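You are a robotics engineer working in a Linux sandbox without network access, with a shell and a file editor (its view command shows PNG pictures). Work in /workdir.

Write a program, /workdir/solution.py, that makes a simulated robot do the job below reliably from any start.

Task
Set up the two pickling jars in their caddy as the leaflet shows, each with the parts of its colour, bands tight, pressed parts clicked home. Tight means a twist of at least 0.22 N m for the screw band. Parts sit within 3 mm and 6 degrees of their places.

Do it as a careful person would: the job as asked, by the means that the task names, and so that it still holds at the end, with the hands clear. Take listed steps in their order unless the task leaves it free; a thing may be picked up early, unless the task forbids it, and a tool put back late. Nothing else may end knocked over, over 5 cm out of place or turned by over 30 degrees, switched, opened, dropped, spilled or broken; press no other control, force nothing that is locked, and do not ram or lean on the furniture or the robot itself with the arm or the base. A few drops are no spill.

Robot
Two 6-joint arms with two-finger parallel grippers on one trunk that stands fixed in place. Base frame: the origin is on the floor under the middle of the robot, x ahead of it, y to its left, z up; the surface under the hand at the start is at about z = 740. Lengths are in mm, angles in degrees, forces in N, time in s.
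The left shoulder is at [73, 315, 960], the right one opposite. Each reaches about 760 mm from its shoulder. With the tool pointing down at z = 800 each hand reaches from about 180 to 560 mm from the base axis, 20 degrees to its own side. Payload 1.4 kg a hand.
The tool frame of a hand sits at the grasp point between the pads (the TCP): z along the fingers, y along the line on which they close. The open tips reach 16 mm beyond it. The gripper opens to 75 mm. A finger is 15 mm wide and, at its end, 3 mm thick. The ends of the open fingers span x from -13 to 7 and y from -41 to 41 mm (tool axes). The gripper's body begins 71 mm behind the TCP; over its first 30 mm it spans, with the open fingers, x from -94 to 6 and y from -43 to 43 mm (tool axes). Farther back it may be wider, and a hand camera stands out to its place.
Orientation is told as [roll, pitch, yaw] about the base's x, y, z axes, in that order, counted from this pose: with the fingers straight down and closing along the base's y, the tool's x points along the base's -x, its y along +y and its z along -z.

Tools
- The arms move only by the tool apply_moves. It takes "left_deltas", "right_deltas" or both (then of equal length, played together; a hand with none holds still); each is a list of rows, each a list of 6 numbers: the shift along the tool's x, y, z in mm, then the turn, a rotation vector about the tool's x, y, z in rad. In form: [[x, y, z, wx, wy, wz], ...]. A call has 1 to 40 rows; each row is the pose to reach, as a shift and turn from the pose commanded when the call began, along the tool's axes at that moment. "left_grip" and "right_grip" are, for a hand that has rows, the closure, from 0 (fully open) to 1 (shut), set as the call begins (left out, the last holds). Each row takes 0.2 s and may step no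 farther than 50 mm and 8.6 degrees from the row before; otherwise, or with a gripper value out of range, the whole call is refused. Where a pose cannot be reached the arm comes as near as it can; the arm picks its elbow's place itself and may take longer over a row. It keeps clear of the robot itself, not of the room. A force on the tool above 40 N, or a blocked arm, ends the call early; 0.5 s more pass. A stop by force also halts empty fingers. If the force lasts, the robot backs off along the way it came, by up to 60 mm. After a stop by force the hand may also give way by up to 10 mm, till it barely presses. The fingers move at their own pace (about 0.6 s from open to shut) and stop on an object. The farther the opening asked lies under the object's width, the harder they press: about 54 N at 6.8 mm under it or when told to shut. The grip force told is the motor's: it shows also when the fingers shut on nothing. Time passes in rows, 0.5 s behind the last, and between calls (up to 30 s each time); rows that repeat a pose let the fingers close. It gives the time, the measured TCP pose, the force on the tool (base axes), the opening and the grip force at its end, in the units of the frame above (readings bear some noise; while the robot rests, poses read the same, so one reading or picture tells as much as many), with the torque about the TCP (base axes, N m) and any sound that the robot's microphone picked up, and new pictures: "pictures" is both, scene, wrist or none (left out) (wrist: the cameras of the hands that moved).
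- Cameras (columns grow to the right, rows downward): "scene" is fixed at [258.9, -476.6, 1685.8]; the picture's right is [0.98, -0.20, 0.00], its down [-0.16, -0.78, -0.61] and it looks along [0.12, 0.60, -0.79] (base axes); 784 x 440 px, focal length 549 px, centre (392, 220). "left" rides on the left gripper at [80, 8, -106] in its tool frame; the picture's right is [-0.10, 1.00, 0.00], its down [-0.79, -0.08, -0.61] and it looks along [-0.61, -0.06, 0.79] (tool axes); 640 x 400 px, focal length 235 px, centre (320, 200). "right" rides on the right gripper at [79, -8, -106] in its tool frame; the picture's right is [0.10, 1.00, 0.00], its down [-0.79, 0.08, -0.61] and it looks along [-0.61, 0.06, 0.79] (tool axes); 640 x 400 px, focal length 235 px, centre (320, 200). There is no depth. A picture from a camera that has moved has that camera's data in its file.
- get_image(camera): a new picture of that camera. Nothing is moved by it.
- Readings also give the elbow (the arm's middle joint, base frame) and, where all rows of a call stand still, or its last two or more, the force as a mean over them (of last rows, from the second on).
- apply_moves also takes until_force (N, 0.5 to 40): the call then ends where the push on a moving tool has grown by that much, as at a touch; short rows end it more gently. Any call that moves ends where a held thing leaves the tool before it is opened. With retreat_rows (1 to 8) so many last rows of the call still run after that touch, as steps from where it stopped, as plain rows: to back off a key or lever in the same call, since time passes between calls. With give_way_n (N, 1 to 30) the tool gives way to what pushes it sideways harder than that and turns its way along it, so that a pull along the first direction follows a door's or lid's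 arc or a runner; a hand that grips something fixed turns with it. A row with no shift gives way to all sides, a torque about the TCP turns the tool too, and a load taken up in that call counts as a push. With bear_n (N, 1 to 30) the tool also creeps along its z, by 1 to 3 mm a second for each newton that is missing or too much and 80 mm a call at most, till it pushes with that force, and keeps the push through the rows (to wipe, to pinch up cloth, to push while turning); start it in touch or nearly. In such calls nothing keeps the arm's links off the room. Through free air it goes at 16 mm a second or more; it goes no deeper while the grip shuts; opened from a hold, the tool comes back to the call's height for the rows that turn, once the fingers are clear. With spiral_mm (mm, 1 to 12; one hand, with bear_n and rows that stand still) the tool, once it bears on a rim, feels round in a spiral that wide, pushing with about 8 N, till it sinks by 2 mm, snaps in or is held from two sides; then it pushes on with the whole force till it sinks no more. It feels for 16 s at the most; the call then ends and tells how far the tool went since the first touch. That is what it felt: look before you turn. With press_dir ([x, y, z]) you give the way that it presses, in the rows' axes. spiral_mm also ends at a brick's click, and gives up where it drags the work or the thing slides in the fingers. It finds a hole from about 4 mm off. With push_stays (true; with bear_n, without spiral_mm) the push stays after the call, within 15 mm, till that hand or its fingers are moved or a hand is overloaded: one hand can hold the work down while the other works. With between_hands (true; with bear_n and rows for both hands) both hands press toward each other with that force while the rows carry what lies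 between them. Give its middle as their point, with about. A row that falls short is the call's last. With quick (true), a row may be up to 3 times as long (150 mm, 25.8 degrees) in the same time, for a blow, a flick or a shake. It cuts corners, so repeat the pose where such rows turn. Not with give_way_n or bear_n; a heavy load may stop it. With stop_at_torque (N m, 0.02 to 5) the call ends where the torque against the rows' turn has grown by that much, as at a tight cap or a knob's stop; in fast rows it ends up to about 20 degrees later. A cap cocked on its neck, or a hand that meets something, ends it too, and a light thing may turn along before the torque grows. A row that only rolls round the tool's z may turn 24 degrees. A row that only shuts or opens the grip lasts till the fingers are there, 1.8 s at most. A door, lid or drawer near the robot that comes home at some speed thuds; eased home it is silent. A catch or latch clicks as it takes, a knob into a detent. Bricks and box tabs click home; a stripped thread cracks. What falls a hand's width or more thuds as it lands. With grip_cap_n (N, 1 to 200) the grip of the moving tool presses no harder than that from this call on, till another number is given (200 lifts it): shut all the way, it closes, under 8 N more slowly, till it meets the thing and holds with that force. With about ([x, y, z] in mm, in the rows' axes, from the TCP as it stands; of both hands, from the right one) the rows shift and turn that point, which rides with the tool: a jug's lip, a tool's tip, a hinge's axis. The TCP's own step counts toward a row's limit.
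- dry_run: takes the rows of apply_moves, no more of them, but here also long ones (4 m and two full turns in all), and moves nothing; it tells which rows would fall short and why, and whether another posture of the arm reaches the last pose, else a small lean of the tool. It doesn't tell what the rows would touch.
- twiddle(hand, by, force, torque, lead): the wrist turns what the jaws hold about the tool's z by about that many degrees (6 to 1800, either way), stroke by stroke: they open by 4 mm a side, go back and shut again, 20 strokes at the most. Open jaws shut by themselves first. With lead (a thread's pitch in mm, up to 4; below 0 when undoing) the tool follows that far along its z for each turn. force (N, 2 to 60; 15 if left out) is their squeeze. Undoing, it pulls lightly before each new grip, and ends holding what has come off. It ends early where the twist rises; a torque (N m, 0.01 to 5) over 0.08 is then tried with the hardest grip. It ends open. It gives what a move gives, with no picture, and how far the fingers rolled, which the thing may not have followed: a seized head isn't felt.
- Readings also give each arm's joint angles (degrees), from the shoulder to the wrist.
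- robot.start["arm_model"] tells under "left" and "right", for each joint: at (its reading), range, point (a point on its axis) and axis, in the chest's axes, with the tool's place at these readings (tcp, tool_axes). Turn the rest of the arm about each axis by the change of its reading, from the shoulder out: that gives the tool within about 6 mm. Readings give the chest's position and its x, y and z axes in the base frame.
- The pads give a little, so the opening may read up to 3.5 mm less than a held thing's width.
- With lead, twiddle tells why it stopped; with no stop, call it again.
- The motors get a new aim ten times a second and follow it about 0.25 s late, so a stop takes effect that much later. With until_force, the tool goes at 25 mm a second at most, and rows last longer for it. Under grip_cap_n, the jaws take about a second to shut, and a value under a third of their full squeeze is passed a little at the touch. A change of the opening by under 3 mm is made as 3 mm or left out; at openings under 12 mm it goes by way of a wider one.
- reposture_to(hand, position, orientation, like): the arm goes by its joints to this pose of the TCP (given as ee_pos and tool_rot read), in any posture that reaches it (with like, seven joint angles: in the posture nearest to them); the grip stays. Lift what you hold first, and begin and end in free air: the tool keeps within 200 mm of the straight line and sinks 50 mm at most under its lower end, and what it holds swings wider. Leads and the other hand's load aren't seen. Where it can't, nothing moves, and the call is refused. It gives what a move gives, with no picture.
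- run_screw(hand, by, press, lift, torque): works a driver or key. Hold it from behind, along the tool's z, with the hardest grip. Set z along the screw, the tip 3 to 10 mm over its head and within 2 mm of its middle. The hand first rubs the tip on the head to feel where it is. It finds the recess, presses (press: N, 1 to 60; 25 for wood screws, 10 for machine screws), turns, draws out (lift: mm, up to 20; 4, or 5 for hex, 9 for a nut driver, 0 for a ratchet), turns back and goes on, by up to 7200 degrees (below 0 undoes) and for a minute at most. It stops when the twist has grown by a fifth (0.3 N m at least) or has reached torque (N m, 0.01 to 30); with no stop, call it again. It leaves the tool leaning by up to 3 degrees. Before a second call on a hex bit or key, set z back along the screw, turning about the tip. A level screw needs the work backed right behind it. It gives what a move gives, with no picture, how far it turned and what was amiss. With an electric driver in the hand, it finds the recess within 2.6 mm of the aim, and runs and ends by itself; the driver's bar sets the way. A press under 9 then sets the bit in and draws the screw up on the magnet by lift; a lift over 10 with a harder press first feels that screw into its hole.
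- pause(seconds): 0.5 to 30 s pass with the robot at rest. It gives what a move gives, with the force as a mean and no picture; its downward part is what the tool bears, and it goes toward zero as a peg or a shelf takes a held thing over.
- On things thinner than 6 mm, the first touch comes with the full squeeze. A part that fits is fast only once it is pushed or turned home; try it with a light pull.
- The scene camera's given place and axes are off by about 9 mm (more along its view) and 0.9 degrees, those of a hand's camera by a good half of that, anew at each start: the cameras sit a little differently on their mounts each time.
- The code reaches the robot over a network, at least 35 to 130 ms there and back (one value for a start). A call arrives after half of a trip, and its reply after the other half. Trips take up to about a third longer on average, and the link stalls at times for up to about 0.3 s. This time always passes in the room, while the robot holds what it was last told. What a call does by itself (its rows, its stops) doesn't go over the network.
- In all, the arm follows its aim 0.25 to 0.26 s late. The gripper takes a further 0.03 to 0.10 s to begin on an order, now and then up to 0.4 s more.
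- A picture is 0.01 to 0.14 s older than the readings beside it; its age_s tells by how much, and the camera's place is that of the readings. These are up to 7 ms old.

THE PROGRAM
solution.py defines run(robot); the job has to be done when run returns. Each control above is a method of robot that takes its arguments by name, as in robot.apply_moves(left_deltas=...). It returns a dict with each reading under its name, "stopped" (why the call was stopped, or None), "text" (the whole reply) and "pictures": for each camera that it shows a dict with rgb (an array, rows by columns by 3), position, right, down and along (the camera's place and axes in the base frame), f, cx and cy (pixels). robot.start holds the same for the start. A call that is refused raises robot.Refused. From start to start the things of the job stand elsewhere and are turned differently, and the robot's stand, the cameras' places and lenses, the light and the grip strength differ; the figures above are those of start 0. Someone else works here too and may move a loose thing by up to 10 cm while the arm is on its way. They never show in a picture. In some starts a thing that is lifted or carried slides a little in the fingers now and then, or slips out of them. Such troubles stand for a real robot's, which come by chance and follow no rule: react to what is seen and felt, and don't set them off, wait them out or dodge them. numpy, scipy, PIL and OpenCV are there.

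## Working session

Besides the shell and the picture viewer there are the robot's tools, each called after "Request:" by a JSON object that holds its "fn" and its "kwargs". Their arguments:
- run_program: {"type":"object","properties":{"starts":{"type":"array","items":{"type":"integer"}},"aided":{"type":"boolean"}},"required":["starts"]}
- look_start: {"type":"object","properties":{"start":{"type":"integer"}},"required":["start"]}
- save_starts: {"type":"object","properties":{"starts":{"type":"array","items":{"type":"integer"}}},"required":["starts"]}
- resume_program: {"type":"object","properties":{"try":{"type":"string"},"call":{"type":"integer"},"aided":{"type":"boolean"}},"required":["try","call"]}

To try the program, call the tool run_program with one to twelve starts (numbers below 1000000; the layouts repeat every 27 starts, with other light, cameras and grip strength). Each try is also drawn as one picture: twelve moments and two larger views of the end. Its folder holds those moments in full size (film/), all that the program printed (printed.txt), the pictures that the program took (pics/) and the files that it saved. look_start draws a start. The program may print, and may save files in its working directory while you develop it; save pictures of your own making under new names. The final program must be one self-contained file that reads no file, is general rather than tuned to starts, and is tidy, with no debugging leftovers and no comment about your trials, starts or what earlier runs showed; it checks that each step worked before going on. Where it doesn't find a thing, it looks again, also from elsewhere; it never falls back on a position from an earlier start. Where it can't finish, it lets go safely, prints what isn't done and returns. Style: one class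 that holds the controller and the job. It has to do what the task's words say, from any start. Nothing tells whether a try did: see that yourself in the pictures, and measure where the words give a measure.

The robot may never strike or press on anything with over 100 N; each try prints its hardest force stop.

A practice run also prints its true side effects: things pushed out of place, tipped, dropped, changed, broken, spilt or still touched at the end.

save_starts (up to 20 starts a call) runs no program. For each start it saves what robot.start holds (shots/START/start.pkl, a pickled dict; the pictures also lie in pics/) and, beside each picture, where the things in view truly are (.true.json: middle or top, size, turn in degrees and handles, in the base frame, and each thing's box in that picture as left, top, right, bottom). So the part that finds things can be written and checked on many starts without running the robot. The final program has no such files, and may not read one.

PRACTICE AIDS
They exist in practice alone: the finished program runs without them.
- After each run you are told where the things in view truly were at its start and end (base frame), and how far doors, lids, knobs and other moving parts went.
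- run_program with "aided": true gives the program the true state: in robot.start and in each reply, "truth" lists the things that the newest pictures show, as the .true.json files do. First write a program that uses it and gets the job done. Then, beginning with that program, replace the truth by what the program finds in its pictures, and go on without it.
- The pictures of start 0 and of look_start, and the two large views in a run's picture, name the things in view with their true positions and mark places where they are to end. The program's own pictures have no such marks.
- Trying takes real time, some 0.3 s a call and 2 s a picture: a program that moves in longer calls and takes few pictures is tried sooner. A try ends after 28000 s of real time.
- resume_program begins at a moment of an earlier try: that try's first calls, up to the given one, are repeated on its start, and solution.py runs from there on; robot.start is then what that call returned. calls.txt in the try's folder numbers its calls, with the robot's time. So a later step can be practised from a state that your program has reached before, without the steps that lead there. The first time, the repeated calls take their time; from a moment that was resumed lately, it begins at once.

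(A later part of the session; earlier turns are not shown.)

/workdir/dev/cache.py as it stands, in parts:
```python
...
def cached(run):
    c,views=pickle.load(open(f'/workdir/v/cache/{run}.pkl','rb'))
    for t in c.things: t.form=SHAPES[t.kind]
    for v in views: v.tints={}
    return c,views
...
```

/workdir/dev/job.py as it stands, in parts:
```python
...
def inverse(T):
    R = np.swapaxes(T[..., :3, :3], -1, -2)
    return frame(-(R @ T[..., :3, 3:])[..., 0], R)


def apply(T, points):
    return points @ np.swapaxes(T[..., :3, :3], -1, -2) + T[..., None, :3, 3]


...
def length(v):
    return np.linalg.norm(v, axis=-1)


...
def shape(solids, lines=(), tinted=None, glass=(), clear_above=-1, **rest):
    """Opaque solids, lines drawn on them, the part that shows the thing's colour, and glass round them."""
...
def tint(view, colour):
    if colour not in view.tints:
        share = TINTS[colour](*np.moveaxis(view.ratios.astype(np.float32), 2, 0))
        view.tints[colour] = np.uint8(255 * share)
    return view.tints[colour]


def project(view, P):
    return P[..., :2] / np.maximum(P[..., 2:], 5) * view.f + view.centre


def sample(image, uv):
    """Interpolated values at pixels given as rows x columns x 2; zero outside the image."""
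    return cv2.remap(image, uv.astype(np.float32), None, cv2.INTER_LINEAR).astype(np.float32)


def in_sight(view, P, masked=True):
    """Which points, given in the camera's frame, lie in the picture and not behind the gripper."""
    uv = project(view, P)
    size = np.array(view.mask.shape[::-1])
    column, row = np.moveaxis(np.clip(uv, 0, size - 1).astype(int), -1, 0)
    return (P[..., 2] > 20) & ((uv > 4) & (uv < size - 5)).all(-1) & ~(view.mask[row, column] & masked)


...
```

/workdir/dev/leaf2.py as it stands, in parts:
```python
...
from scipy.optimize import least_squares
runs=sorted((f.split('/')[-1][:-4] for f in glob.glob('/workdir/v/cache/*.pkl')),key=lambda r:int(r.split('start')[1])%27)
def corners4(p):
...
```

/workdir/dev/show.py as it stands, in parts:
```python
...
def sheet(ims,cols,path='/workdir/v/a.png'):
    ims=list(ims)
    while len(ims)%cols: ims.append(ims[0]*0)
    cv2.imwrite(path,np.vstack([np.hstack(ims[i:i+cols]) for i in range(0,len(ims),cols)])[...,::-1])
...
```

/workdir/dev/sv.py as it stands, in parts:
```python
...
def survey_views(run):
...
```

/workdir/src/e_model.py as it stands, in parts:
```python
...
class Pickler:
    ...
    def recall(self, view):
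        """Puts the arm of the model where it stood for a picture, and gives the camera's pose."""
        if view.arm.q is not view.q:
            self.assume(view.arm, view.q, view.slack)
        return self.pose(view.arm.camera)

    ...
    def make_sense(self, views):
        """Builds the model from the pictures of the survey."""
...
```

```bash
cd /workdir; cat src/g_plan.py src/i_job.py
```

```text
    # ------------------------------------------------------------ planning

    @contextmanager
    def foreseen(self, thing):
        """Shows the model as it will be at a part's turn, with the earlier parts in their seats."""
        earlier = [(t, t.parent, t.local) for t in self.order[:self.order.index(thing)] if not t.done]
        for other, *_ in earlier:
            other.parent, other.local = self.seat_of(other)
        try:
            yield
        finally:
            for other, parent, local in earlier:
                other.parent, other.local = parent, local

    def grasp_kinds(self, thing):
        """The tool's poses in a part's frame at which the pads hold it, and the leeway of their lean."""
        part = PARTS[thing.kind]
        sideways = thing.upset or part.tilts[0] > 0 and thing.parent is not self.seat_of(thing)[0]
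        pitches = np.radians(np.arange(*(-180, 180) if thing.righting else (-130, 131) if sideways else (-60, 21), 5))
        yaws = np.radians(np.arange(0, 360, 15 if thing.form.turns else 360))
        kinds = hand_pose(pad_height(thing, pitches)[:, None] * UP, yaws[:, None], pitches)
        return kinds.reshape(-1, 4, 4), 45 if sideways else part.leeway

    def grasps(self, thing, pose, kinds, support, leeway, awkward=False):
        """For each arm and each kind of grasp of a part at a pose: its cost, and the tool's best pose for it.

        Awkward grasps are searched more finely, and may have one finger lower than the other.
        """
        part, on_end = PARTS[thing.kind], abs(pose[2, 2]) > 0.97
        yaws = np.radians(np.arange(0, 360, 360 if thing.form.turns else 180 if not on_end else 5 if awkward else 15))
        most = awkward * (part.roll if on_end else 30)
        yaws, rolls = np.array(list(product(yaws, np.radians(np.arange(-most, most + 1, 10 if on_end else 5))))).T[:, :, None]
        tools = raised(rolled(pose @ standing(yaws) @ kinds, rolls), 7 * abs(rolls) * (not on_end))
        balls = hand_balls(min(thing.width + (10 if support else 16), OPEN))
        rise = part.depth - part.rest + 15 if support else 35
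        middle = apply(pose, thing.form.middle[None])
        others = [t for t in self.things if t is not thing and t not in ancestors(support)]
        possible = (tools[..., 2, 2] < 0.1) & ((apply(tools, balls[:, :3])[..., 2] - balls[:, 3]).min(-1) > TABLE - 0.5)
        cost = np.full((2,) + possible.shape, np.inf)
        for arm, row in zip(self.arms, cost):
            fits = possible & (joint_margin(arm.geometry, joints_for(arm.geometry, tools)) > -0.05)
            q = self.joints_to(arm, raised(tools[fits], np.array([[0], [rise / 2], [rise]])))
            margin = np.degrees(joint_margin(arm.geometry, q).min(0))
            fits[fits], q, margin = margin > 8, q[:, margin > 8], margin[margin > 8]
            if fits.any():
                gap = self.clearance(arm, q, balls, [thing], [None] + ancestors(support), alone=True).min(0)
                rays = (apply(tools[fits], arm.camera.local[None, :3, 3]) - middle) * np.linspace(0.15, 0.7, 7)[:, None]
                row[fits] = np.where(gap > 3, 0, np.inf) + (
                    8 * ramp(gap, 20, 0) ** 2 + 6 * ramp(margin, 30, 6) ** 2 + ((lean(tools[fits]) - part.lean) / leeway) ** 2
                    + (q[0, :, 5] / 1.6) ** 2 + (q[0, :, 4] / 0.6) ** 2 + 3 * ramp(self.room(middle + rays, others).min(1), 6, 0)
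                    + sum(3 * np.exp(-(length(q[2] - goal) / 0.4) ** 2) for goal in arm.shunned))
        cost += (rolls / 0.2) ** 2
        if support:
            cost += 12 * ramp(lean(tools), 15, 35) + 12 * (thing.kind == "bell") * ramp(lean(tools), -25, -55)
        if thing.kind == "band" and support:
            cost += sum(np.minimum(np.roll(cost, step, axis=1), 20) for step in (-2, -1, 1, 2)) / 8
        return Record(cost=cost.min(1).ravel(), tools=tools[cost.argmin(1), np.arange(len(kinds))].reshape(-1, 4, 4))

    def free_spots(self, thing):
        """Poses on the table, well apart, at which a part could be set down; a fallen one may be let go askew."""
        form, tilts = thing.form, PARTS[thing.kind].tilts
        cells = MAP[::2, ::2].reshape(-1, 3)
        cells = cells[(self.on_table(cells) > 55) & (cells[:, 0] > 230) & (cells[:, 0] < 560) & (abs(cells[:, 1]) < 560)]
        room = self.room(cells + 8 * UP, [t for t in self.things if t is not thing], 120.0) - form.bound
        spots = []
        for cell, free in sorted(zip(cells, room), key=lambda pair: -min(pair[1], 45) + abs(pair[0][0] - 380) / 20):
            if free > 12 - form.height / 4 and all(length(cell - spot) > 70 for spot in spots):
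                spots.append(cell)
        if thing.upset:
            spots = sorted(spots[:12], key=lambda spot: length(spot - self.middle(thing)))[:5]
            steady = np.degrees(np.arctan2(form.hull[0].r[0], form.height / 2))
            tilts = [t for t in tilts if t < 180] + [share * steady for share in (0.3, 0.6, 0.85) if tilts[0] == 0]
            tilts += [100] * int(tilt(self.pose(thing)) > 160)
        yaws = heading(self.pose(self.caddy)[:3, 0]) + np.radians(np.arange(0, 360, 30))
        return [frame(spot) @ stand for spot in spots for t in tilts[:None if thing.upset else 1]
                for stand in resting(thing.kind, t, yaws[:None if t or form.turns else 1])]

    def plan(self, thing, away=False):
        """The next leg of a part's way: to its seat, or to a spot on the table, for a new grasp or to put it away."""
        part, pose, (support, seat) = PARTS[thing.kind], self.pose(thing), self.seat_of(thing)
        held = thing.parent in self.arms
        if not held:
            thing.righting = thing.upset and (tilt(pose) > 100 or 2 * thing.form.radius > part.width + 1)
            thing.width = 2 * thing.form.radius if thing.righting else part.width
        fresh, leeway = self.grasp_kinds(thing)

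        def options(kinds, spots):
            return [self.grasps(thing, self.pose(support) @ seat, kinds, support, leeway)] + [
                self.grasps(thing, spot, kinds, None, leeway) for spot in spots]

        def onward(spots):
            if thing.upset:
                return [RELAY * (1 + tilt(spot) / 30) for spot in spots]
            with self.foreseen(thing):
                costs = np.array([end.cost for end in options(fresh, spots)])
            legs = np.array([(costs + row).min(1) for row in costs]) + RELAY
            best = np.minimum(legs[0], (legs[1:] + legs[0, 1:, None]).min(0, initial=np.inf))
            return list(np.minimum(best[1:], HOPELESS if away else np.inf))

        if held:
            kinds = inverse(thing.local)[None]
            kinds = kinds if thing.form.turns else standing(np.pi / 2 - heading(kinds[0, :3, 1])) @ kinds
            start = Record(cost=np.array([0 if arm.held is thing else np.inf for arm in self.arms]), tools=[pose] * 2)
        else:
            kinds, start = fresh, self.grasps(thing, pose, fresh, thing.parent, leeway)
            if start.cost.min() > RELAY and thing.parent is None:
                start = self.grasps(thing, pose, fresh, None, leeway, awkward=True)
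        ends, spots, rest = options(kinds, []), [], [np.inf if away or thing.righting else 0]
        reached = np.isfinite(start.cost).any()
        if reached and (start.cost + ends[0].cost).min() + rest[0] > RELAY + 2 and (away or not self.seated(thing)):
            spots = self.free_spots(thing)
            ends, rest = options(kinds, spots), rest + onward(spots)
        total = np.array([start.cost + end.cost + more for end, more in zip(ends, rest)])
        index, way = np.unravel_index(total.argmin(), total.shape)
        return Record(arm=self.arms[2 * way // total.shape[1]], grasp=inverse(pose) @ start.tools[way], reached=reached,
                      spot=spots[index - 1] if index else None, tool=ends[index].tools[way], cost=total[index, way])

    def plan_drag(self, thing):
        """How the shut fingers, hooked over a part's far rim or into a band, can draw it to where it can be gripped."""
        pose, (kinds, leeway) = self.pose(thing), self.grasp_kinds(thing)
        body, others = apply(pose, corners(thing.form)), [t for t in self.things if t is not thing]
        foot = self.middle(thing) * [1, 1, 0]
        yaws, pitches, rolls = np.radians(list(product((-20, 0, 20), range(-65, -19, 5), range(-105, 106, 15)))).T
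        best = Record(cost=np.inf)
        for arm, aside, far in product(self.arms, np.radians(range(-45, 46, 15)), (30, 45, 60)):
            way = heading(foot - arm.geometry.points[0]) + aside
            ahead = spin(2, way)[:, 0]
            rim = body[(body @ (ahead + 2 * UP)).argmax()]
            rim = foot + rim[2] * UP + ahead * (-thing.form.solids[-1].r[-1] if thing.kind == "band" else (rim - foot) @ ahead)
            slopes = frame(rim, spin(2, way + yaws) @ spin(1, pitches) @ DOWN)
            tools, shift = slopes @ frame(HOOK, spin(2, rolls)) @ frame(-TIP), -far * ahead
            q = self.joints_to(arm, frame([30 * UP, 0 * UP, shift / 2, shift, shift + 30 * UP])[:, None] @ tools)
            margin = np.degrees(joint_margin(arm.geometry, q).min(0))
            fits = margin > 6
            if fits.any() and self.room(body + np.linspace(0.2, 1, 5)[:, None, None] * shift, others).min() > 6:
                gap = self.clearance(arm, q[:, fits], hand_balls(0), [thing], [None], alone=True).min(0)
                cost = (np.where(gap > 4, 8 * ramp(gap, 20, 0) ** 2, np.inf) + 6 * ramp(margin[fits], 30, 6) ** 2
                        + (6 * pitches ** 2 + 3 * np.cos(rolls) ** 2 + 12 * yaws ** 2)[fits] + far / 20 + 2 * aside ** 2
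                        + min(self.grasps(thing, frame(shift) @ pose, kinds, None, leeway).cost.min(), HOPELESS))
                if cost.min() < best.cost:
                    best = Record(cost=cost.min(), arm=arm, shift=shift, touch=inverse(pose) @ tools[fits][cost.argmin()])
        return best

    def barred(self, thing):
        """Whether a part had better be fetched now, because it will be hard to get at when its turn comes."""
        with self.foreseen(thing):
            later = self.plan(thing)
        return not later.reached or later.cost > 2 * RELAY + 2 and min(later.cost - 2, HOPELESS) > self.plan(thing, True).cost

    def inspect(self, point, eyes, appeal=None):
        """Looks at a point with a free hand, from a place that appeals and is apart from the earlier ones in eyes."""
        choices = []
        for arm in self.arms:
            yaws, pitches, ranges = np.array(list(product(range(-75, 76, 25), range(-45, 16, 15), (200, 240, 300, 400)))).T
            R = spin(2, heading(point - arm.geometry.points[0]) + np.radians(yaws)) @ spin(1, np.radians(pitches)) @ DOWN
            places = point - ranges[:, None] * (R @ [-0.3, 0, 0.95])
            tools = frame(places, R) @ frame(-arm.camera.local[:3, 3])
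            q = self.joints_to(arm, tools)
            fits = (joint_margin(arm.geometry, q) > 0.15) & (self.clearance(arm, q, hand_balls(OPEN), alone=True) > 35)
            blind = self.room(point + (places - point)[:, None] * np.linspace(0.25, 0.7, 7)[:, None], self.things).min(1) < 3
            choices += [(min([200, *(length(eye - other) for other in eyes)]) / 150 - far / 400 + 0.2 * (arm is self.active)
                         + (appeal(eye) if appeal else 2 * (eye - point)[2] / far) - hid, arm, tool, eye)
                        for tool, eye, far, hid in zip(tools[fits], places[fits], ranges[fits], blind[fits]) if not arm.held]
        if not choices:
            return self.look(self.active)
        _, arm, tool, eye = max(choices, key=lambda choice: choice[0])
        eyes.append(eye)
        self.travel(arm, tool)
        return self.look(arm)

    # ------------------------------------------------------------ the steps

    def peek(self, arm, x, y, z, yaw, pitch):
        """A picture from a pose that is given for the left arm and mirrored for the right one."""
        self.travel(arm, hand_pose((x, y * arm.outward, z), np.radians(yaw) * arm.outward, np.radians(pitch)))
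        return self.new_view(arm, self.robot.get_image(camera=arm.side)["pictures"][arm.side])

    def survey(self):
        """Looks over the table with both hands and builds the model."""
        for arm in self.arms:
            self.park(arm)
        views = []
        for shift in (0, 45):
            views += [self.peek(arm, x, y + shift, z + shift / 2, *rest) for arm in self.arms for x, y, z, *rest in INNER_VIEWS]
            self.map_table(views)
            self.return_to_present()
            for arm in self.arms[::-1]:
                end = (arm.outward * MAP[self.on_table(MAP) > 0][:, 1]).max() if len(self.table_edges) else 0
                views += [self.peek(arm, x, np.clip(end - 130, 300, y) - shift, *rest) for x, y, *rest in OUTER_VIEWS]
            self.make_sense(views)
            self.return_to_present()
            if self.caddy.known:
                return self.seek(self.caddy)

    def search(self, thing, everywhere):
        """Looks for a missing thing where it was last, and then, if asked, all over the table."""
        cells = MAP[20:51:30, 10::22].reshape(-1, 3)
        cells = sorted(cells[self.on_table(cells) > 0], key=lambda cell: -cell[1] * self.active.outward)
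        last = [thing.local[:3, 3]] * 3 if thing.local[2, 3] else []
        eyes = []
        for point in last + cells * (everywhere or not last):
            if not thing.known:
                self.inspect(point, eyes)
        thing.sought = True

    def find_label(self, jar):
        """Looks at a jar's doubtful faces until it is clear which one bears the label."""
        def appeal(eye):
            way = apply(inverse(self.pose(jar)), eye[None])[0] - LABEL[2] * UP
            facing = spin(2, np.arange(4) * np.pi / 2) @ [0, -1, 0] @ way / length(way)
            return 3 * (ramp(facing, 0.25, 0.55) * ramp(jar.faces, -1.5, 0)).sum()

        eyes = []
        while not self.face_label(jar) and len(eyes) < 6 and jar.known:
            self.inspect(self.pose(jar)[:3, 3] + LABEL[2] * UP, eyes, appeal)

    def identify(self, thing):
        """Finds out from two close pictures how a fallen part lies."""
        eyes = []
        views = [self.inspect(self.middle(thing), eyes) for _ in range(2)]
        poses = frame([*self.middle(thing)[:2], TABLE]) @ stances(thing.kind, True)
        scores = np.zeros(len(poses))
        for view in views:
            self.recall(view)
            for i, pose in enumerate(poses):
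                self.put_on_table(thing, pose, 3, 8)
                A, rates = self.relative(view.arm.camera, thing)
                fitted = fit(view, thing.form, thing.shade, A, A, rates @ self.covariance @ rates.T,
                             lambda points, A: self.visible(view, thing, points, A))
                scores[i] += fitted.merit if fitted else 0
        self.put_on_table(thing, poses[scores.argmax()], 3, 8)
        thing.upset = abs(tilt(thing.local) - PARTS[thing.kind].tilts[0]) > 1
        for view in views:
            self.recall(view)
            self.observe(view, thing)
        self.return_to_present()

    def seek(self, thing):
        """Makes sure of the places of the caddy and of a part, and looks briefly for whatever else is missing."""
        needed = [self.caddy] + ancestors(thing)
        for other in (self.caddy, thing):
            eyes = []
            for _ in range(3):
                if other.known and other.misses and other.parent not in self.arms:
                    self.confirm(self.inspect(self.middle(other), eyes), other)
        for lost in self.missing():
            if lost in needed or not lost.sought:
                self.search(lost, lost in needed)
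        if thing.known and thing.upset and thing.parent is None:
            self.identify(thing)
        if thing.kind == "jar" and thing.parent not in self.arms:
            self.find_label(thing)
        if not thing.known or not self.caddy.known:
            raise DeadEnd("it can't be found")

    def advance(self, thing, away=False):
        """Takes a part one leg further on its way, and fastens it once it is in its seat."""
        part = PARTS[thing.kind]
        if thing.fast:
            return self.leave(thing.parent) if thing.parent in self.arms else self.pin(thing)
        self.seek(thing)
        arm, seated = thing.parent, self.seated(thing)
        if arm not in self.arms:
            if seated and thing.kind not in FASTENED:
                return self.pin(thing)
            leg, rise = self.plan(thing, away), part.depth - part.rest + 15 if thing.parent else 35
            if not leg.reached and thing.parent is None:
                return self.drag(thing)
            if np.isinf(leg.cost):
                raise DeadEnd("there is no way to take it there")
            arm = leg.arm
            self.pick(arm, thing, leg.grasp)
            if not seated:
                self.lift(arm, rise)
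        if not seated:
            if thing.kind == "jar":
                self.face_label(thing)
            leg = self.plan(thing, away or thing.snags > 1)
            if np.isinf(leg.cost):
                return self.put_back(arm)
            if leg.spot is not None:
                return self.set_down(arm, leg.spot, leg.tool)
            self.insert(arm, leg.tool)
        if thing.kind in FASTENED and not thing.fast and abs(lean(self.pose(arm))) < 63:
            (self.tighten if thing.kind == "band" else self.press)(arm)
        if thing.kind in FASTENED and not self.seated(thing):
            raise Mishap("it doesn't go home")
        self.leave(arm)

    def recover(self):
        """After a mishap: finds out what the hand holds, leaves it if it stands firm, and takes the hand clear."""
        arm, thing = self.active, self.active.held
        arm.load = arm.load * bool(thing)
        self.relax(arm)
        if thing:
            thing.snags += 1
            self.grip(arm, 0, PARTS[thing.kind].squeeze)
            gone, T = arm.opening < thing.width - 9, self.offset(thing)
            if self.seated(thing) or gone and length(T[:2, 3]) < 15 and tilt(T) < 15:
                self.leave(arm)
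            elif gone:
                self.lose(thing)
                self.let_go(arm, 10)
                if thing is self.tamper and length(thing.local[:2, 3] - self.holder.local[:2, 3]) < 20:
                    self.stand_tamper()
                    thing.misses = 1
        elif arm.shut:
            self.grip(arm, min(arm.opening + 10, OPEN))
        self.withdraw(arm)

    def persist(self, label, action, finished, attempts):
        """Repeats an action until it is finished, and recovers from each mishap on the way."""
        for arm in self.arms:
            arm.shunned = []
        for _ in range(attempts):
            if finished():
                break
            try:
                action()
            except DeadEnd as mishap:
                print(f"{label}: {mishap}")
                break
            except (Mishap, self.robot.Refused) as mishap:
                print(f"{label}: {mishap}")
                self.active.shunned.append(self.active.goal)
                for _ in range(3):
                    with suppress(Mishap, self.robot.Refused):
                        self.recover()
                        break

    def put_away(self, thing):
        leg = self.plan(thing, away=True)
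        if np.isinf(leg.cost) or thing.snags > 3:
            return self.put_back(thing.parent)
        self.set_down(thing.parent, leg.spot, leg.tool)

    def handle(self, thing, early=False):
        """Works on a part until it is home or, if early, until it lies within easy reach; ends with empty hands."""
        def finished():
            return not (thing.parent in self.arms or thing.known and self.barred(thing)) if early else thing.done

        self.persist(title(thing), lambda: self.advance(thing, early), finished, 6 if early else 16)
        self.persist(title(thing), lambda: self.put_away(thing), lambda: thing.parent not in self.arms, 4)

    def steps(self):
        """The parts in the leaflet's order, step by step, those of the farther jar first."""
        pockets = {colour: apply(self.pose(self.caddy), np.array([[x, 0, 0]]))[0] for colour, x in POCKETS.items()}
        for kind in STACK:
            pair = [thing for thing in self.things if thing.kind == kind]
            if kind in PLAIN:
                pair.sort(key=lambda thing: thing.local[1, 3])
                for thing, colour in zip(pair, sorted(COLOURS, key=lambda colour: pockets[colour][1])):
                    thing.jar = colour
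            yield sorted(pair, key=lambda thing: -pockets[thing.jar][0])
        yield [self.tamper]

    def work(self):
        self.persist("survey", self.survey, lambda: self.caddy.known, 3)
        steps = list(self.steps()) if self.caddy.known else []
        self.order = sum(steps, [])
        for thing in self.order[:1:-1]:
            self.handle(thing, early=True)
        for due in accumulate(steps):
            for thing in due * 2:
                if not any(arm.held for arm in self.arms):
                    self.handle(thing)
            if not all(thing.done for thing in due):
                break
        for arm in self.arms:
            self.persist("withdrawing", lambda: self.park(arm), lambda: not arm.out, 4)
        left = [title(thing) for thing in self.things if thing.kind in PARTS and not thing.done]
        print("Not done: " + ", ".join(left) if left else "Both jars are set up.")


def run(robot):
    Pickler(robot).work()
```

```bash
cd /workdir; cat src/h_work.py; cat dev/lab.py
```

```text
    # ------------------------------------------------------------ taking

    def hold(self, arm, thing):
        """Makes a thing ride with the tool in the model, with its axis midway between the pads."""
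        local, rates = self.relative(arm, thing)
        rows = rates @ self.covariance
        self.covariance[thing.slot], self.covariance[:, thing.slot] = rows, rows.T
        to_thing, skew = adjoint(inverse(local) @ frame(PAD)), abs(np.degrees(local[1, 2]))
        self.covariance[thing.slot, thing.slot] = rows @ rates.T + to_thing @ doubt((0.4, 2, 0.4), (2 + skew, 1, 1)) @ to_thing.T
        thing.parent, thing.local, thing.snags, thing.clearest, arm.held = arm, local, 0, 0, thing
        thing.loose = to_thing @ doubt((3, 0, 3), (skew / 2, 5, 0)) @ to_thing.T
        sideways = local[1, :3]
        points = np.array([[0, 0, apply(inverse(local), PAD[None])[0, 2] + z] for z in (-18, 18)])
        rates = np.c_[[sideways] * 2, np.cross(points, sideways)] / 0.25
        self.correct(arm, thing, Record(A=local, H=rates.T @ rates, b=-rates.T @ apply(local, points)[:, 1] / 0.25))

    def sight(self, arm, thing):
        """Takes a picture that must not belie a thing's place."""
        if not self.confirm(self.look(arm), thing):
            raise Mishap("it isn't seen where it was")

    def close_on(self, arm, thing, grasp):
        """Brings the pads to their place on a part, and shuts them."""
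        self.settle(arm, self.pose(thing) @ grasp, 1.0, 0.9, 6)
        self.grip(arm, 0, PARTS[thing.kind].squeeze)
        if not -8 < arm.opening - thing.width < 3:
            thing.misses += 1
            raise Mishap("the fingers missed it")
        self.hold(arm, thing)

    def pick(self, arm, thing, grasp):
        """Comes down on a part from above and grips it."""
        planned, opening = self.pose(thing) @ grasp, min(thing.width + (10 if thing.parent else 16), OPEN)
        self.send(arm, [arm.command] * 2, opening)
        self.travel(arm, raised(planned, 35))
        self.sight(arm, thing)
        tool = self.pose(thing) @ grasp
        q = self.joints_to(arm, raised(tool, np.array([0, 15, 30])))
        gap = self.clearance(arm, q, hand_balls(opening), [thing], [None] + ancestors(thing.parent)).min()
        if gap < 1 or length(pose_to_step(inverse(planned) @ tool) / [15, 15, 15, 0.3, 0.3, 0.3]) > 1:
            raise Mishap("things stand otherwise than planned")
        self.settle(arm, raised(tool, 30), 3, 10)
        self.glide(arm, raised(tool, 5))
        self.sight(arm, thing)
        self.close_on(arm, thing, grasp)
        arm.taken_at = self.pose(arm)

    def drag(self, thing):
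        """Draws a part that no grasp reaches nearer, with the shut fingertips bearing on it."""
        leg = self.plan_drag(thing)
        if np.isinf(leg.cost):
            raise DeadEnd("it is out of reach")
        arm, planned = leg.arm, self.pose(thing) @ leg.touch
        self.grip(arm, 0)
        self.travel(arm, raised(planned, 35))
        self.sight(arm, thing)
        if length((self.pose(thing) @ leg.touch - planned)[:3, 3]) > 15:
            raise Mishap("things stand otherwise than planned")
        self.settle(arm, raised(self.pose(thing) @ leg.touch, 14), 2, 3)
        self.sight(arm, thing)
        self.settle(arm, self.pose(thing) @ leg.touch, 2.5, 2.5, 2)
        arm.load = (0.5 if thing.kind == "band" else 1.5) * UP
        self.send(arm, np.linspace(arm.command, arm.q - self.yielding(arm, arm.load), 4)[1:])
        self.glide(arm, frame(leg.shift) @ self.pose(arm), 6)
        arm.load = np.zeros(3)
        self.relax(arm)
        self.put_on_table(thing, frame(0.9 * leg.shift) @ self.pose(thing), 6, 5)
        self.glide(arm, raised(self.pose(arm), 35))
        self.grip(arm, 30)
        self.sight(arm, thing)

    def lift(self, arm, rise):
        arm.load = -PARTS[arm.held.kind].weight * UP
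        self.glide(arm, raised(self.pose(arm), rise))
        self.sight(arm, arm.held)

    # ------------------------------------------------------------ placing

    def seat_of(self, thing):
        """The thing that a part belongs on, and its pose there."""
        part = PARTS[thing.kind]
        support = next(t for t in self.things if t.kind == part.on and (t is self.caddy or t.jar == thing.jar))
        return support, frame((POCKETS[thing.jar] if thing.kind == "jar" else 0, 0, part.height))

    def offset(self, thing):
        """A part's pose, counted from its seat."""
        support, seat = self.seat_of(thing)
        return inverse(self.pose(support) @ seat) @ self.pose(thing)

    def seated(self, thing):
        """Whether a part is in its seat, though perhaps not yet pressed or screwed home."""
        T, part = self.offset(thing), PARTS[thing.kind]
        aside = length(apply(T, thing.form.middle[None])[0, :2])
        if thing.kind in FASTENED or thing.kind == "bell" and thing.parent not in self.arms:
            return thing.fast or thing.threaded or aside < 6.5 and -5 < T[2, 3] < part.stays and tilt(T) < 11
        return (aside < (2.8 if part.push else 2.3) and -4 < T[2, 3] < (part.stays if thing.parent in self.arms else 2.8)
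                and tilt(T) < 5.5 and not (thing.form.turns and T[0, 0] < np.cos(0.1)))

    def aim(self, arm, seat, planned):
        """The tool's pose that brings the held thing to a seat; a round thing is turned as planned."""
        local = arm.held.local
        if not arm.held.form.turns:
            R = (inverse(seat) @ planned @ local)[:3, :3]
            seat = seat @ standing(np.arctan2(R[1, 0] - R[0, 1], R[0, 0] + R[1, 1]))
        return seat @ inverse(local)

    def pushing(self, arm, force, twist=0.0):
        """The command that presses the held thing down where it is."""
        middle = apply(self.pose(arm.held), arm.held.form.middle[None])[0]
        return arm.q + self.yielding(arm, -force * UP, middle, twist)

    def relax(self, arm):
        """Takes the command back to where the arm is, so that it presses on nothing."""
        self.send(arm, np.linspace(arm.command, arm.q, 4)[1:])

    def jostle(self, thing):
        """Takes into the model that work on a part may have shifted its jar in the pocket, and the caddy."""
        for other in ancestors(self.seat_of(thing)[0]):
            shift, turn = {"jar": (0.4, 0.8), "caddy": (0.3, 0.1)}.get(other.kind, (0, 0))
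            self.covariance[other.slot, other.slot] += doubt((shift, shift, 0), (0, 0, turn))

    def bear(self, arm, force):
        """Lets the held thing sink under a light push."""
        lead = self.pushing(arm, force) - arm.q
        goal = arm.q + lead * min(MOST_LEAD / length(lead), 1)
        self.send(arm, [*np.linspace(arm.command, goal, 4)[1:], goal, goal])
        self.relax(arm)

    def let_go(self, arm, spare):
        thing, arm.held, arm.load = arm.held, None, np.zeros(3)
        self.grip(arm, min(thing.width + spare, OPEN))

    def set_down(self, arm, spot, planned):
        """Sets the held part on a free spot of the table."""
        thing = arm.held
        self.travel(arm, raised(self.aim(arm, spot, planned), 25))
        self.confirm(self.look(arm), thing)
        self.settle(arm, raised(self.aim(arm, spot, planned), 6), 3, 3)
        self.settle(arm, raised(self.aim(arm, spot, planned), -0.5), 3, 1.5, 2)
        self.bear(arm, 1)
        self.put_on_table(thing, frame((self.pose(thing) - spot)[:3, 3] * [1, 1, 0]) @ spot, 2, 5)
        thing.upset = abs(tilt(spot) - PARTS[thing.kind].tilts[0]) > 1
        self.let_go(arm, 16)
        self.withdraw(arm)
        if thing.upset:
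            self.lose(thing)
        else:
            self.sight(arm, thing)

    def put_back(self, arm):
        """Lets go of a part that can be taken nowhere else, at the place where it was gripped."""
        thing = arm.held
        lowest = apply(arm.taken_at @ thing.local, corners(thing.form))[:, 2].min()
        tool = raised(arm.taken_at, max(TABLE - lowest, 0) + 2)
        self.travel(arm, raised(tool, 35))
        self.glide(arm, tool)
        self.lose(thing)
        self.let_go(arm, 16)
        self.withdraw(arm)

    def insert(self, arm, planned):
        """Lines the held part up over the mouth of its seat and lowers it in."""
        thing, part = arm.held, PARTS[arm.held.kind]
        support, seat = self.seat_of(thing)

        def over(height, aside=np.zeros(2)):
            return self.aim(arm, self.pose(support) @ seat @ frame([*aside, height]), planned)

        def line_up(height, aside=np.zeros(2)):
            for _ in range(4):
                self.settle(arm, over(height, aside), 0.7, 1.5)
                self.sight(arm, thing)
                if length(self.offset(thing)[:2, 3] - aside) < 0.9:
                    break

        def sink(height, aside):
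            self.glide(arm, over(height, aside), 5)
            for force in (3,) if thing.kind in LOOSE else (3, 6):
                if self.offset(thing)[2, 3] > height + 3:
                    self.bear(arm, force)
                    self.jostle(thing)
            return self.offset(thing)[2, 3] < height + 3

        before = self.pose(support)[:3, 3]
        self.travel(arm, over(part.depth + 18))
        view = self.look(arm)
        if not self.confirm(view, self.caddy) or length(self.pose(support)[:3, 3] - before) > 15:
            raise Mishap("its seat isn't where it was")
        if not self.confirm(view, thing):
            raise Mishap("it isn't seen between the fingers")
        for attempt in range(5):
            aside = 1.3 * (attempt > 1) * spin(2, 2.1 * attempt)[:2, 0]
            self.settle(arm, over(part.depth + 9), 2, 4)
            line_up(part.depth + 3.5, aside)
            rest, balls = part.rest, hand_balls(arm.opening)
            if thing.kind == "bell":
                P = apply(inverse(thing.local), balls[:, :3])
                rest = part.depth + 4.5 - (P[:, 2] - balls[:, 3])[length(P[:, :2]) - balls[:, 3] < 25].min(initial=30)
            steps = np.linspace(max(part.depth - 8, rest), rest, 1 + int(part.depth - rest) // 10)
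            if all(sink(height, aside) for height in steps):
                if part.push:
                    self.bear(arm, part.push)
                elif thing.kind in LOOSE:
                    eye = (inverse(self.pose(support)) @ self.pose(arm.camera))[:2, 3]
                    line_up(rest, -0.8 * (thing.kind == "bell") * eye / length(eye))
                return
        raise Mishap("it doesn't go in")

    def leave(self, arm):
        """Lets go of a part in its seat, and looks how it sits."""
        thing = arm.held
        (support, seat), T = self.seat_of(thing), self.offset(thing)
        height = np.clip(T[2, 3], 0, PARTS["band"].rest) if thing.kind == "band" and not thing.fast else 0
        self.attach(thing, support, seat @ frame([*np.clip(T[:2, 3], -1, 1), height], spin(2, heading(T[:3, 0]))),
                    doubt((1, 1, 1.5), (1.5, 1.5, 2 * bool(thing.form.turns))), doubt((3, 3, 5), (5, 5, 0)))
        thing.upset = False
        self.jostle(thing)
        self.let_go(arm, 10)
        self.withdraw(arm)
        self.confirm(self.look(arm), thing)
        thing.misses = int(not thing.seen)

    def pin(self, thing):
        """Takes into the model that a part which is home has only a little play."""
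        support, seat = self.seat_of(thing)
        play = 2.0 if thing.kind in LOOSE else 0.7 if thing.kind == "jar" else 0.4
        H = np.linalg.inv(doubt((play, play, 0.3), (0.4, 0.4, 1.5 if thing.form.turns else 1e3)))
        home = seat if thing.form.turns else seat @ standing(heading(self.offset(thing)[:3, 0]))
        self.correct(support, thing, Record(A=home, H=H, b=np.zeros(6)))
        thing.loose, thing.done = doubt((1, 1, 0), (0, 0, 2)) * (thing.kind == "jar"), True

    # ------------------------------------------------------------ fastening

    def press(self, arm):
        """Presses on the held part, harder each time, until it clicks."""
        self.grip(arm, 0, 45)
        for force in (12, 17, 22, 26, 30):
            shares = np.r_[0.2:1.1:0.2, 1, 1, 0.75, 0.5][:, None]
            self.send(arm, arm.q + shares * (self.pushing(arm, force) - arm.q))
            for _ in range(2):
                self.relax(arm)
            if arm.held.fast:
                break

    def swing(self, arm, band, tool, sense):
        """The postures of a tool's turn about a band's axis, as far as the way is clear and the elbow stays bent."""
        support, seat = self.seat_of(band)
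        axis = self.pose(support) @ seat
        q = self.joints_to(arm, axis @ standing(sense * np.radians(np.arange(2.5, 101, 2.5))) @ inverse(axis) @ tool)
        gap = self.clearance(arm, q, hand_balls(OPEN), [band], ancestors(support))
        spare = np.min([joint_margin(arm.geometry, q) - 0.08, q[:, 2] - arm.geometry.limits[2, 0] - 0.35,
                        (gap - 6) / 200, 0.8 - abs(q[:, 4]), 1.8 - abs(q[:, 5])], axis=0)
        return q[np.logical_and.accumulate((spare > 0) | (np.diff(spare, append=-9) > 0.001) & (gap > 2))]

    def grip_anew(self, arm, band):
        """Lets go of the band and takes it farther back, leaning the fingers so that the next stroke is long."""
        def grasp(pitch):
            tool = inverse(self.pose(band)) @ self.pose(arm)
            return hand_pose(pad_height(band, pitch) * UP, heading(tool[:3, 1]) - np.pi / 2, pitch)

        support, seat = self.seat_of(band)
        pitches = np.radians(np.clip(lean(inverse(band.local)) + np.array([0, -6, 6, -12]), -56, 20))
        height = np.clip(self.offset(band)[2, 3], 0, PARTS["band"].rest)
        self.attach(band, support, seat @ frame(height * UP), doubt((0.4, 0.4, 1.5), (1, 1, 0)), doubt((2, 2, 3), 2))
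        self.jostle(band)
        self.let_go(arm, OPEN)
        backs, onwards = ([self.swing(arm, band, self.pose(band) @ grasp(pitch), sense) for pitch in pitches] for sense in (1, -1))
        strokes = np.array([min(len(back) + len(onward), 32) for back, onward in zip(backs, onwards)])
        best = (strokes - 1.5 * np.arange(len(pitches))).argmax()
        if strokes[best] < 8:
            raise Mishap("there is no room to turn it")
        self.follow(arm, [arm.q, *backs[best][::-4][::-1]], 20)
        self.sight(arm, band)
        self.close_on(arm, band, grasp(pitches[best]))

    def tight(self, arm):
        """Twists the held band with a bounded torque, and tells whether it stands up to that."""
        self.grip(arm, 0)
        for turn in range(10):
            goal = self.pushing(arm, 3, -(TIGHT + 0.23) / max(self.pose(arm)[2, 2] ** 2, 0.7))
            self.send(arm, [(arm.command + goal) / 2, goal, goal, goal])
            twist = arm.moment[2]
            if twist > TIGHT or turn > 2 and twist < 0.15:
                break
        self.relax(arm)
        return twist > TIGHT

    def tighten(self, arm):
        """Screws the held band down, stroke by stroke."""
        band = arm.held
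        band.threaded = True
        for _ in range(20):
            q = self.swing(arm, band, self.pose(arm), -1)
            if len(q) > 2:
                lead = self.pushing(arm, 3) - arm.q + FRICTION * np.clip(np.diff(q, axis=0, prepend=[arm.q]) / 0.004, -1, 1)
                self.send(arm, np.linspace(arm.command, arm.q + lead[0], 3)[1:])
                if self.send(arm, q + lead, stop_at_torque=0.15)["stopped"] or arm.moment[2] > 0.15:
                    band.fast = self.tight(arm)
                    if band.fast:
                        return
                    continue
                self.relax(arm)
            self.grip_anew(arm, band)
        raise Mishap("it doesn't get tight")
"""Development wrapper: logs, keeps pictures with overlays, pickles the state for resume_program."""
import os
os.environ['OMP_NUM_THREADS']=os.environ['OPENBLAS_NUM_THREADS']='1'
import sys, pickle, time, traceback, zlib
sys.path.insert(0,'/workdir/dev')
from show import *
class Counter:
    def __init__(s,robot,n=0): s.r=robot; s.n=n; s.start=robot.start; s.Refused=robot.Refused; s.last=None; s.t=0
    def __getattr__(s,name):
        f=getattr(s.r,name)
        def g(**kw):
            s.n+=1; rep=f(**kw); s.last=rep; s.t=rep.get("t",s.t)
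            extra=[l for l in rep['text'].split('\n') if not l.startswith(('t:','left_','right_','chest','left joints','right joints','stops so far'))]
            if extra and name!='get_image': log(f'   [{s.n}]',' | '.join(extra)[:300])
            return rep
        return g
def log(*a):
    with open('log.txt','a') as f: print(*a,file=f)
def name(t): return f"{(t.jar or '')[:1]}.{t.kind}"
def off(c,t):
    T=c.offset(t); return f"{T[:3,3].round(1)} tilt {np.degrees(np.arccos(min(T[2,2],1))):.1f}"
def traced(fn):
    def g(s,*a,**k):
        n=s.robot.n; r=getattr(Pickler,fn)(s,*a,**k); arm=s.active
        if fn!='settle' or s.verbose>1: log(f'  {fn} [{n}-{s.robot.n}]',*[x for x in a if isinstance(x,(int,float))],'off '+off(s,arm.held) if arm.held and length(s.offset(arm.held)[:3,3])<70 else '','F',arm.force.round(1),'Mz',arm.moment[2],'w',arm.opening,*([r] if isinstance(r,(bool,np.bool_)) else []))
        return r
    return g
class Lab(Pickler):
    verbose=1; only_early=False
    def state(s):
        r=s.robot; s.robot=None; s.calls=r.n; F=[t.form for t in s.things]
        for t in s.things: t.form=None
        b=pickle.dumps(s); s.robot=r
        for t,f in zip(s.things,F): t.form=f
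        return b
    def save(s,tag): open(f'state_{s.robot.n}.pkl','wb').write(s.state()); log(f'== {tag} at call {s.robot.n} t {s.robot.t} real {time.time()%1e5:.0f}')
    @staticmethod
    def thaw(b):
        s=pickle.loads(b)
        for t in s.things: t.form=SHAPES[t.kind]
        for a in s.arms: a.fingers.form=SHAPES['fingers']
        if not hasattr(s,"chance"): s.chance=np.random.default_rng(0)
        if not hasattr(s,"order"): s.order=[]
        for t in s.things:
            for k,v in dict(threaded=False,clearest=0,upset=False,snags=0,righting=False,width=PARTS[t.kind].width if t.kind in PARTS else 0).items(): t.__dict__.setdefault(k,v)
        for a in s.arms:
            a.geometry.limits[2,0]=np.radians(-71)
            for k,v in dict(taken_at=None,shut=False,goal=np.zeros(6),shunned=[],astray=False).items(): a.__dict__.setdefault(k,v)
        return s
    @staticmethod
    def load(run,n,robot):
        s=Lab.thaw(open(glob.glob(f'/workdir/runs/{run}/state_{n}.pkl')[0],'rb').read()); s.robot=Counter(robot,s.calls); return s
    def new_view(s,arm,picture):
        if s.robot is not None and hasattr(s.robot,'n'):
            pic=dict(picture); pic['rgb']=cv2.imencode('.png',pic['rgb'])[1]
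            pickle.dump((zlib.compress(s.state(),1),arm.side,pic),open(f'look_{s.robot.n}.pkl','wb'))
        return super().new_view(arm,picture)
    def look(s,arm):
        was=[t.known for t in s.things]; v=super().look(arm); n=s.robot.n
        tcp=s.pose(arm)[:3,3]; near=[t for t in s.things if t.seen is False or t.seen and length(apply(s.pose(t),t.form.middle[None])[0]-tcp)<90]
        log(f'   look {n}:',*[f"{name(t)}{'' if t.seen else '!'}({t.fitted.count},{t.fitted.coloured:.2f},{t.fitted.support:.2f})" for t in near if t.fitted], *(['off',off(s,arm.held)] if arm.held and length(s.offset(arm.held)[:3,3])<70 else []),
            *[f"{'FOUND' if t.known else 'LOST'} {name(t)} {s.pose(t)[:3,3].round()}" for t,w in zip(s.things,was) if t.known!=w])
        return v
    def glide(s,arm,goal,*a,**k):
        rep=super().glide(arm,goal,*a,**k); T=s.pose(arm)
        if s.verbose>1: log(f'    glide {s.robot.n} miss',T[:3,3]-goal[:3,3],np.degrees(length(pose_to_step(inverse(T)@goal)[3:])).round(1),'F',arm.force)
        return rep
    def plan(s,thing,away=False):
        t=time.process_time(); leg=super().plan(thing,away); T=s.pose(thing)@leg.grasp
        f=lambda T:f"{T[:3,3].round()} yaw {np.degrees(heading(T[:3,1]))-90:.0f} lean {np.degrees(np.arctan2(T[2,0],-T[2,2])):.0f}"
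        if not getattr(s,'quiet',0): log(f' plan {name(thing)} {leg.arm.side} cost {leg.cost:.1f} {f(T) if not leg.arm.held else "held"} -> {"RELAY" if leg.spot is not None else "seat"} {f(leg.tool)} ({time.process_time()-t:.1f}s)')
        return leg
    def plan_drag(s,thing):
        b=super().plan_drag(thing)
        if np.isfinite(b.cost): T=s.pose(thing)@b.touch; log(' drag',name(thing),s.middle(thing).round(),b.arm.side,b.cost.round(1),b.shift.round(),'z',T[:3,2],'x',T[:3,0])
        return b
    def survey(s):
        if s.caddy.known: return
        super().survey(); log('survey missing',[name(t) for t in s.missing()],'table',s.table_edges[:,2],*[f'{name(t)}{s.pose(t)[:2,3].round()}' for t in s.things],[t.faces.round(1) for t in s.things[:2]])
    def handle(s,thing,early=False):
        if not (early and any(t.done for t in s.things)) and (early or not s.only_early): super().handle(thing,early)
    def barred(s,thing):
        q=getattr(s,'quiet',0); s.quiet=True; r=super().barred(thing); s.quiet=q
        if r: log('BARRED',name(thing))
        return r
    def identify(s,thing):
        super().identify(thing); log(f'IDENTIFIED [{s.robot.n}]',name(thing),s.middle(thing).round(),'tilt',tilt(thing.local).round(),'yaw',np.degrees(heading(thing.local[:3,2])).round())
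    def steps(s):
        if s.order: return [s.order[i:i+2] for i in range(0,len(s.order),2)]
        return super().steps()
    def advance(s,thing,away=False):
        s.save(name(thing))
        try: return super().advance(thing,away)
        except Mishap as e: log(f'MISHAP [{s.robot.n}] {name(thing)}: {e}',[f.name for f in traceback.extract_tb(e.__traceback__)][2:]); raise
    def pin(s,thing): log(f' DONE {name(thing)} {off(s,thing)}',thing.faces.round(1) if thing.kind=='jar' else ''); super().pin(thing)
    def inspect(s,point,*a): log('  inspect',point.round()); return super().inspect(point,*a)
    def get(s,kind,jar=None): return next(t for t in s.things if t.kind==kind and t.jar==jar)
    def work(s):
        super().work(); s.save('end'); log('cpu',time.process_time())
    for fn in ('bear','press','tight','tighten','leave','close_on','insert','set_down','recover',"settle","drag","grip_anew","put_back"): locals()[fn]=traced(fn)
def replay(run,n):
    b,side,pic=pickle.load(open(glob.glob(f'/workdir/runs/{run}/look_{n}.pkl')[0],'rb')); c=Lab.thaw(zlib.decompress(b)); pic['rgb']=cv2.imdecode(pic['rgb'],1)
    arm=c.arms[SIDES.index(side)]; v=c.new_view(arm,pic); return c,arm,v
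```

```bash
cd /workdir/dev; cat cache.py sv.py; ls ../v/cache | head -50; ls ../runs | tail -30; ls ../runs/041_start99 | head -30
```

```text
# cache.py RUN.. : replays surveys and keeps model + views for quick tests
from sv import *
os.makedirs('/workdir/v/cache',exist_ok=True)
def cached(run):
    c,views=pickle.load(open(f'/workdir/v/cache/{run}.pkl','rb'))
    for t in c.things: t.form=SHAPES[t.kind]
    for v in views: v.tints={}
    return c,views
if __name__=='__main__':
  for run in sys.argv[1:]:
    c,views=survey_views(run); views=views[:12]; c.make_sense(views)
    for v in views: v.tints={}
    pickle.dump((c,views),open(f'/workdir/v/cache/{run}.pkl','wb'))
# sv.py RUN : replays the survey of a Lab run with the present code, draws overlays
from lab import *
def survey_views(run):
    first=min(int(f.split('_')[-1][:-4]) for f in glob.glob(f'/workdir/runs/{run}/state_*.pkl'))
    ns=sorted(n for n in (int(f.split('_')[-1][:-4]) for f in glob.glob(f'/workdir/runs/{run}/look_*.pkl')) if n<=first)
    c=None; views=[]
    for n in ns:
        b,side,pic=pickle.load(open(f'/workdir/runs/{run}/look_{n}.pkl','rb')); s=Lab.thaw(zlib.decompress(b)); pic['rgb']=cv2.imdecode(pic['rgb'],1)
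        if c is None:
            c=s
            for a in c.arms: a.green=np.array([0,-.18,4.7])
            for t in c.things: t.sought=False
        i=SIDES.index(side); a=c.arms[i]; c.assume(a,s.arms[i].q,s.arms[i].slack); a.opening=s.arms[i].opening
        views.append(c.new_view(a,pic))
    return c,views
if __name__=='__main__':
    run=sys.argv[1]; c,views=survey_views(run); c.make_sense(views); compare(c,truth(int(run.split('start')[1])))
    print([name(t) for t in c.missing()],*[f'{name(t)}{c.pose(t)[:2,3].round()}' for t in c.things])
    ims=[]
    for v in views: c.observe_all(v); ims.append(overlay(c,v,1))
    sheet(ims,3)
024_start13.pkl
024_start19.pkl
024_start25.pkl
025_start0.pkl
025_start1.pkl
025_start2.pkl
025_start3.pkl
025_start4.pkl
025_start5.pkl
025_start6.pkl
025_start7.pkl
026_start10.pkl
026_start11.pkl
026_start12.pkl
026_start14.pkl
026_start15.pkl
026_start16.pkl
026_start8.pkl
026_start9.pkl
027_start17.pkl
027_start18.pkl
027_start20.pkl
027_start21.pkl
027_start22.pkl
027_start23.pkl
027_start24.pkl
027_start26.pkl
028_start28.pkl
028_start29.pkl
028_start32.pkl
028_start33.pkl
028_start34.pkl
028_start35.pkl
028_start37.pkl
028_start46.pkl
036_start76
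036_start77
036_start78
037_start76
038_start76
039_start79
039_start80
039_start81
039_start82
039_start83
039_start84
039_start85
039_start86
039_start87
039_start88
039_start89
039_start90
040_start79
041_start100
041_start101
041_start102
041_start91
041_start92
041_start93
041_start94
041_start95
041_start96
041_start97
041_start98
041_start99
calls.txt
film
film.png
log.txt
look_10.pkl
look_105.pkl
look_108.pkl
look_111.pkl
look_12.pkl
look_120.pkl
look_122.pkl
look_126.pkl
look_134.pkl
look_138.pkl
look_141.pkl
look_143.pkl
look_15.pkl
look_153.pkl
look_155.pkl
look_161.pkl
look_166.pkl
look_17.pkl
look_171.pkl
look_173.pkl
look_177.pkl
look_181.pkl
look_184.pkl
look_186.pkl
look_19.pkl
look_194.pkl
```

```bash
cd /workdir/dev; cat > tb.py <<'E'
from cache import *
runs=[os.path.basename(p) for p in sorted(glob.glob('/workdir/runs/039_*')+glob.glob('/workdir/runs/041_*'))]
for run in runs:
    if not os.path.exists(f'/workdir/v/cache/{run}.pkl'):
        c,views=survey_views(run); views=views[:12]; c.make_sense(views)
        for v in views: v.tints={}
        pickle.dump((c,views),open(f'/workdir/v/cache/{run}.pkl','wb'))
E
time python tb.py; cat show.py | head -60
```

```text
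import numpy as np, cv2, json, glob
import job; from job import *
np.set_printoptions(precision=2,suppress=True,linewidth=200)
def overlay(c,view,k=2,gamma=.75):
    cam=c.recall(view); im=cv2.resize((255*(view.rgb/255.)**gamma).astype(np.uint8),None,fx=k,fy=k,interpolation=cv2.INTER_CUBIC)
    def dots(uv,col):
        for p in uv: cv2.circle(im,tuple(np.rint((p+.5)*k-.5).astype(int).tolist()),1 if k>2 else 0,col,-1)
    for t in c.things+([view.arm.fingers] if view.opening>74 else []):
        if getattr(t,'known',True):
            A=inverse(cam)@c.pose(t); eye=inverse(A)[:3,3]
            X,_=edges(view,t.form,A); ok=c.visible(view,t,X,A)
            dots(project(view,apply(A,X[ok])),{True:(0,255,255),False:(255,0,0),None:(255,255,0)}[getattr(t,'seen',True)])
    if c.leaflet is not None:
        X=np.vstack([np.linspace(a,b,50) for a,b in zip(LEAFLET,np.roll(LEAFLET,1,0))]); P=apply(inverse(cam)@c.leaflet,X); dots(project(view,P[in_sight(view,P)]),(0,0,255))
    X=MAP[abs(c.on_table(MAP))<5] if len(c.table_edges) else MAP[0,:0]; P=apply(inverse(cam),X); dots(project(view,P[in_sight(view,P)]),(255,0,255))
    return np.ascontiguousarray(im[::-1,::-1])
def sheet(ims,cols,path='/workdir/v/a.png'):
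    ims=list(ims)
    while len(ims)%cols: ims.append(ims[0]*0)
    cv2.imwrite(path,np.vstack([np.hstack(ims[i:i+cols]) for i in range(0,len(ims),cols)])[...,::-1])
NAMES={'jar caddy':('caddy',None),'cabbage jar':('jar','purple'),'carrot jar':('jar','orange'),'pickle weight':('weight',None),'float bell':('bell',None),'wooden tamper':('tamper',None),'screw band':('band',None),'airlock rest':('block',None)}
for col in COLOURS:
    for n,k in (('jar lid','lid'),('grommet','grommet'),('airlock','airlock'),('dust cap','cap')): NAMES[f'{col} {n}']=(k,col)
def truth(start):
    out={}
    for f in glob.glob(f'/workdir/shots/{start%27}/pics/*.true.json'):
        for t in json.load(open(f))['things']: out[(t['name'],tuple(t['centre']))]=t
    return list(out.values())
def compare(c,things):
    A=[];B=[];N=[];Y=[]
    for t in things:
        if t['name'] not in NAMES: print('??',t['name']); continue
        cand=[x for x in c.things if x.known and (x.kind,None if x.kind in PLAIN else x.jar)==NAMES[t['name']]]
        if not cand: print('MISSING',t['name'],t['centre']); continue
        mids=[apply(c.pose(x),x.form.middle[None])[0] for x in cand]; i=np.argmin([length(m-t['centre']) for m in mids])
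        if length(mids[i]-t['centre'])>45: print('WRONG',t['name'],t['centre'],mids[i]); continue
        A.append(mids[i]);B.append(t['centre']);N.append(t['name']); T=c.pose(cand[i])
        if cand[i].kind in('jar','caddy','airlock'): Y.append((t['name'],np.degrees(heading(-T[:3,2] if cand[i].kind=='airlock' else T[:3,0]))-t['yaw'],cand[i].faces.round(1).tolist() if cand[i].kind=='jar' else ''))
    A=np.array(A)[:,:2]@[1,1j];B=np.array(B)[:,:2]@[1,1j]; a=np.angle(np.sum((B-B.mean())*np.conj(A-A.mean()))); E=abs((A-A.mean())*np.exp(1j*a)-(B-B.mean()))
    print(f'  shift {abs(A.mean()-B.mean()):.1f} rot {np.degrees(a):.2f} rms {np.sqrt((E**2).mean()):.2f} max {E.max():.1f} {N[E.argmax()]};',*[f'{n.split()[0][:3]}.{n.split()[-1][:3]} {(y+np.degrees(a)+180)%360-180:.0f}{f}' for n,y,f in Y])
real	5m24.008s
user	5m8.667s
sys	0m3.415s
```

```bash
cd /workdir/dev; cat > tb2.py <<'E'
from cache import *
runs=[os.path.basename(p)[:-4] for p in sorted(glob.glob('/workdir/v/cache/*'))]
out={}
for run in runs:
    c,views=cached(run); a=np.zeros(MAP.shape[:2]); b=a.copy(); seen=a.copy()
    for view in views:
        P = apply(inverse(c.recall(view)), MAP); uv=project(view,P)
        ok=in_sight(view, P) & (length(P) < 1000)
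        green = (sample(tint(view, "table"), uv) > 200)&ok
        l=sample(view.ratios[...,2].astype(np.float32),uv)
        a+=green; b+=green&(l>-0.5); seen+=ok
    out[run]=(a,b,seen)
pickle.dump(out,open('/workdir/v/tb.pkl','wb'))
ims=[]
for run,(a,b,seen) in out.items():
    im=np.dstack([(a>0)*255,(b>0)*255,(seen>0)*120]).astype(np.uint8)[::-1,::-1].copy()
    cv2.putText(im,run[4:].replace('start',''),(2,12),0,.4,(255,255,255)); ims.append(im)
sheet(ims,8)
E
time python tb2.py
```

```text
real	0m5.897s
user	0m3.884s
sys	0m0.793s
```

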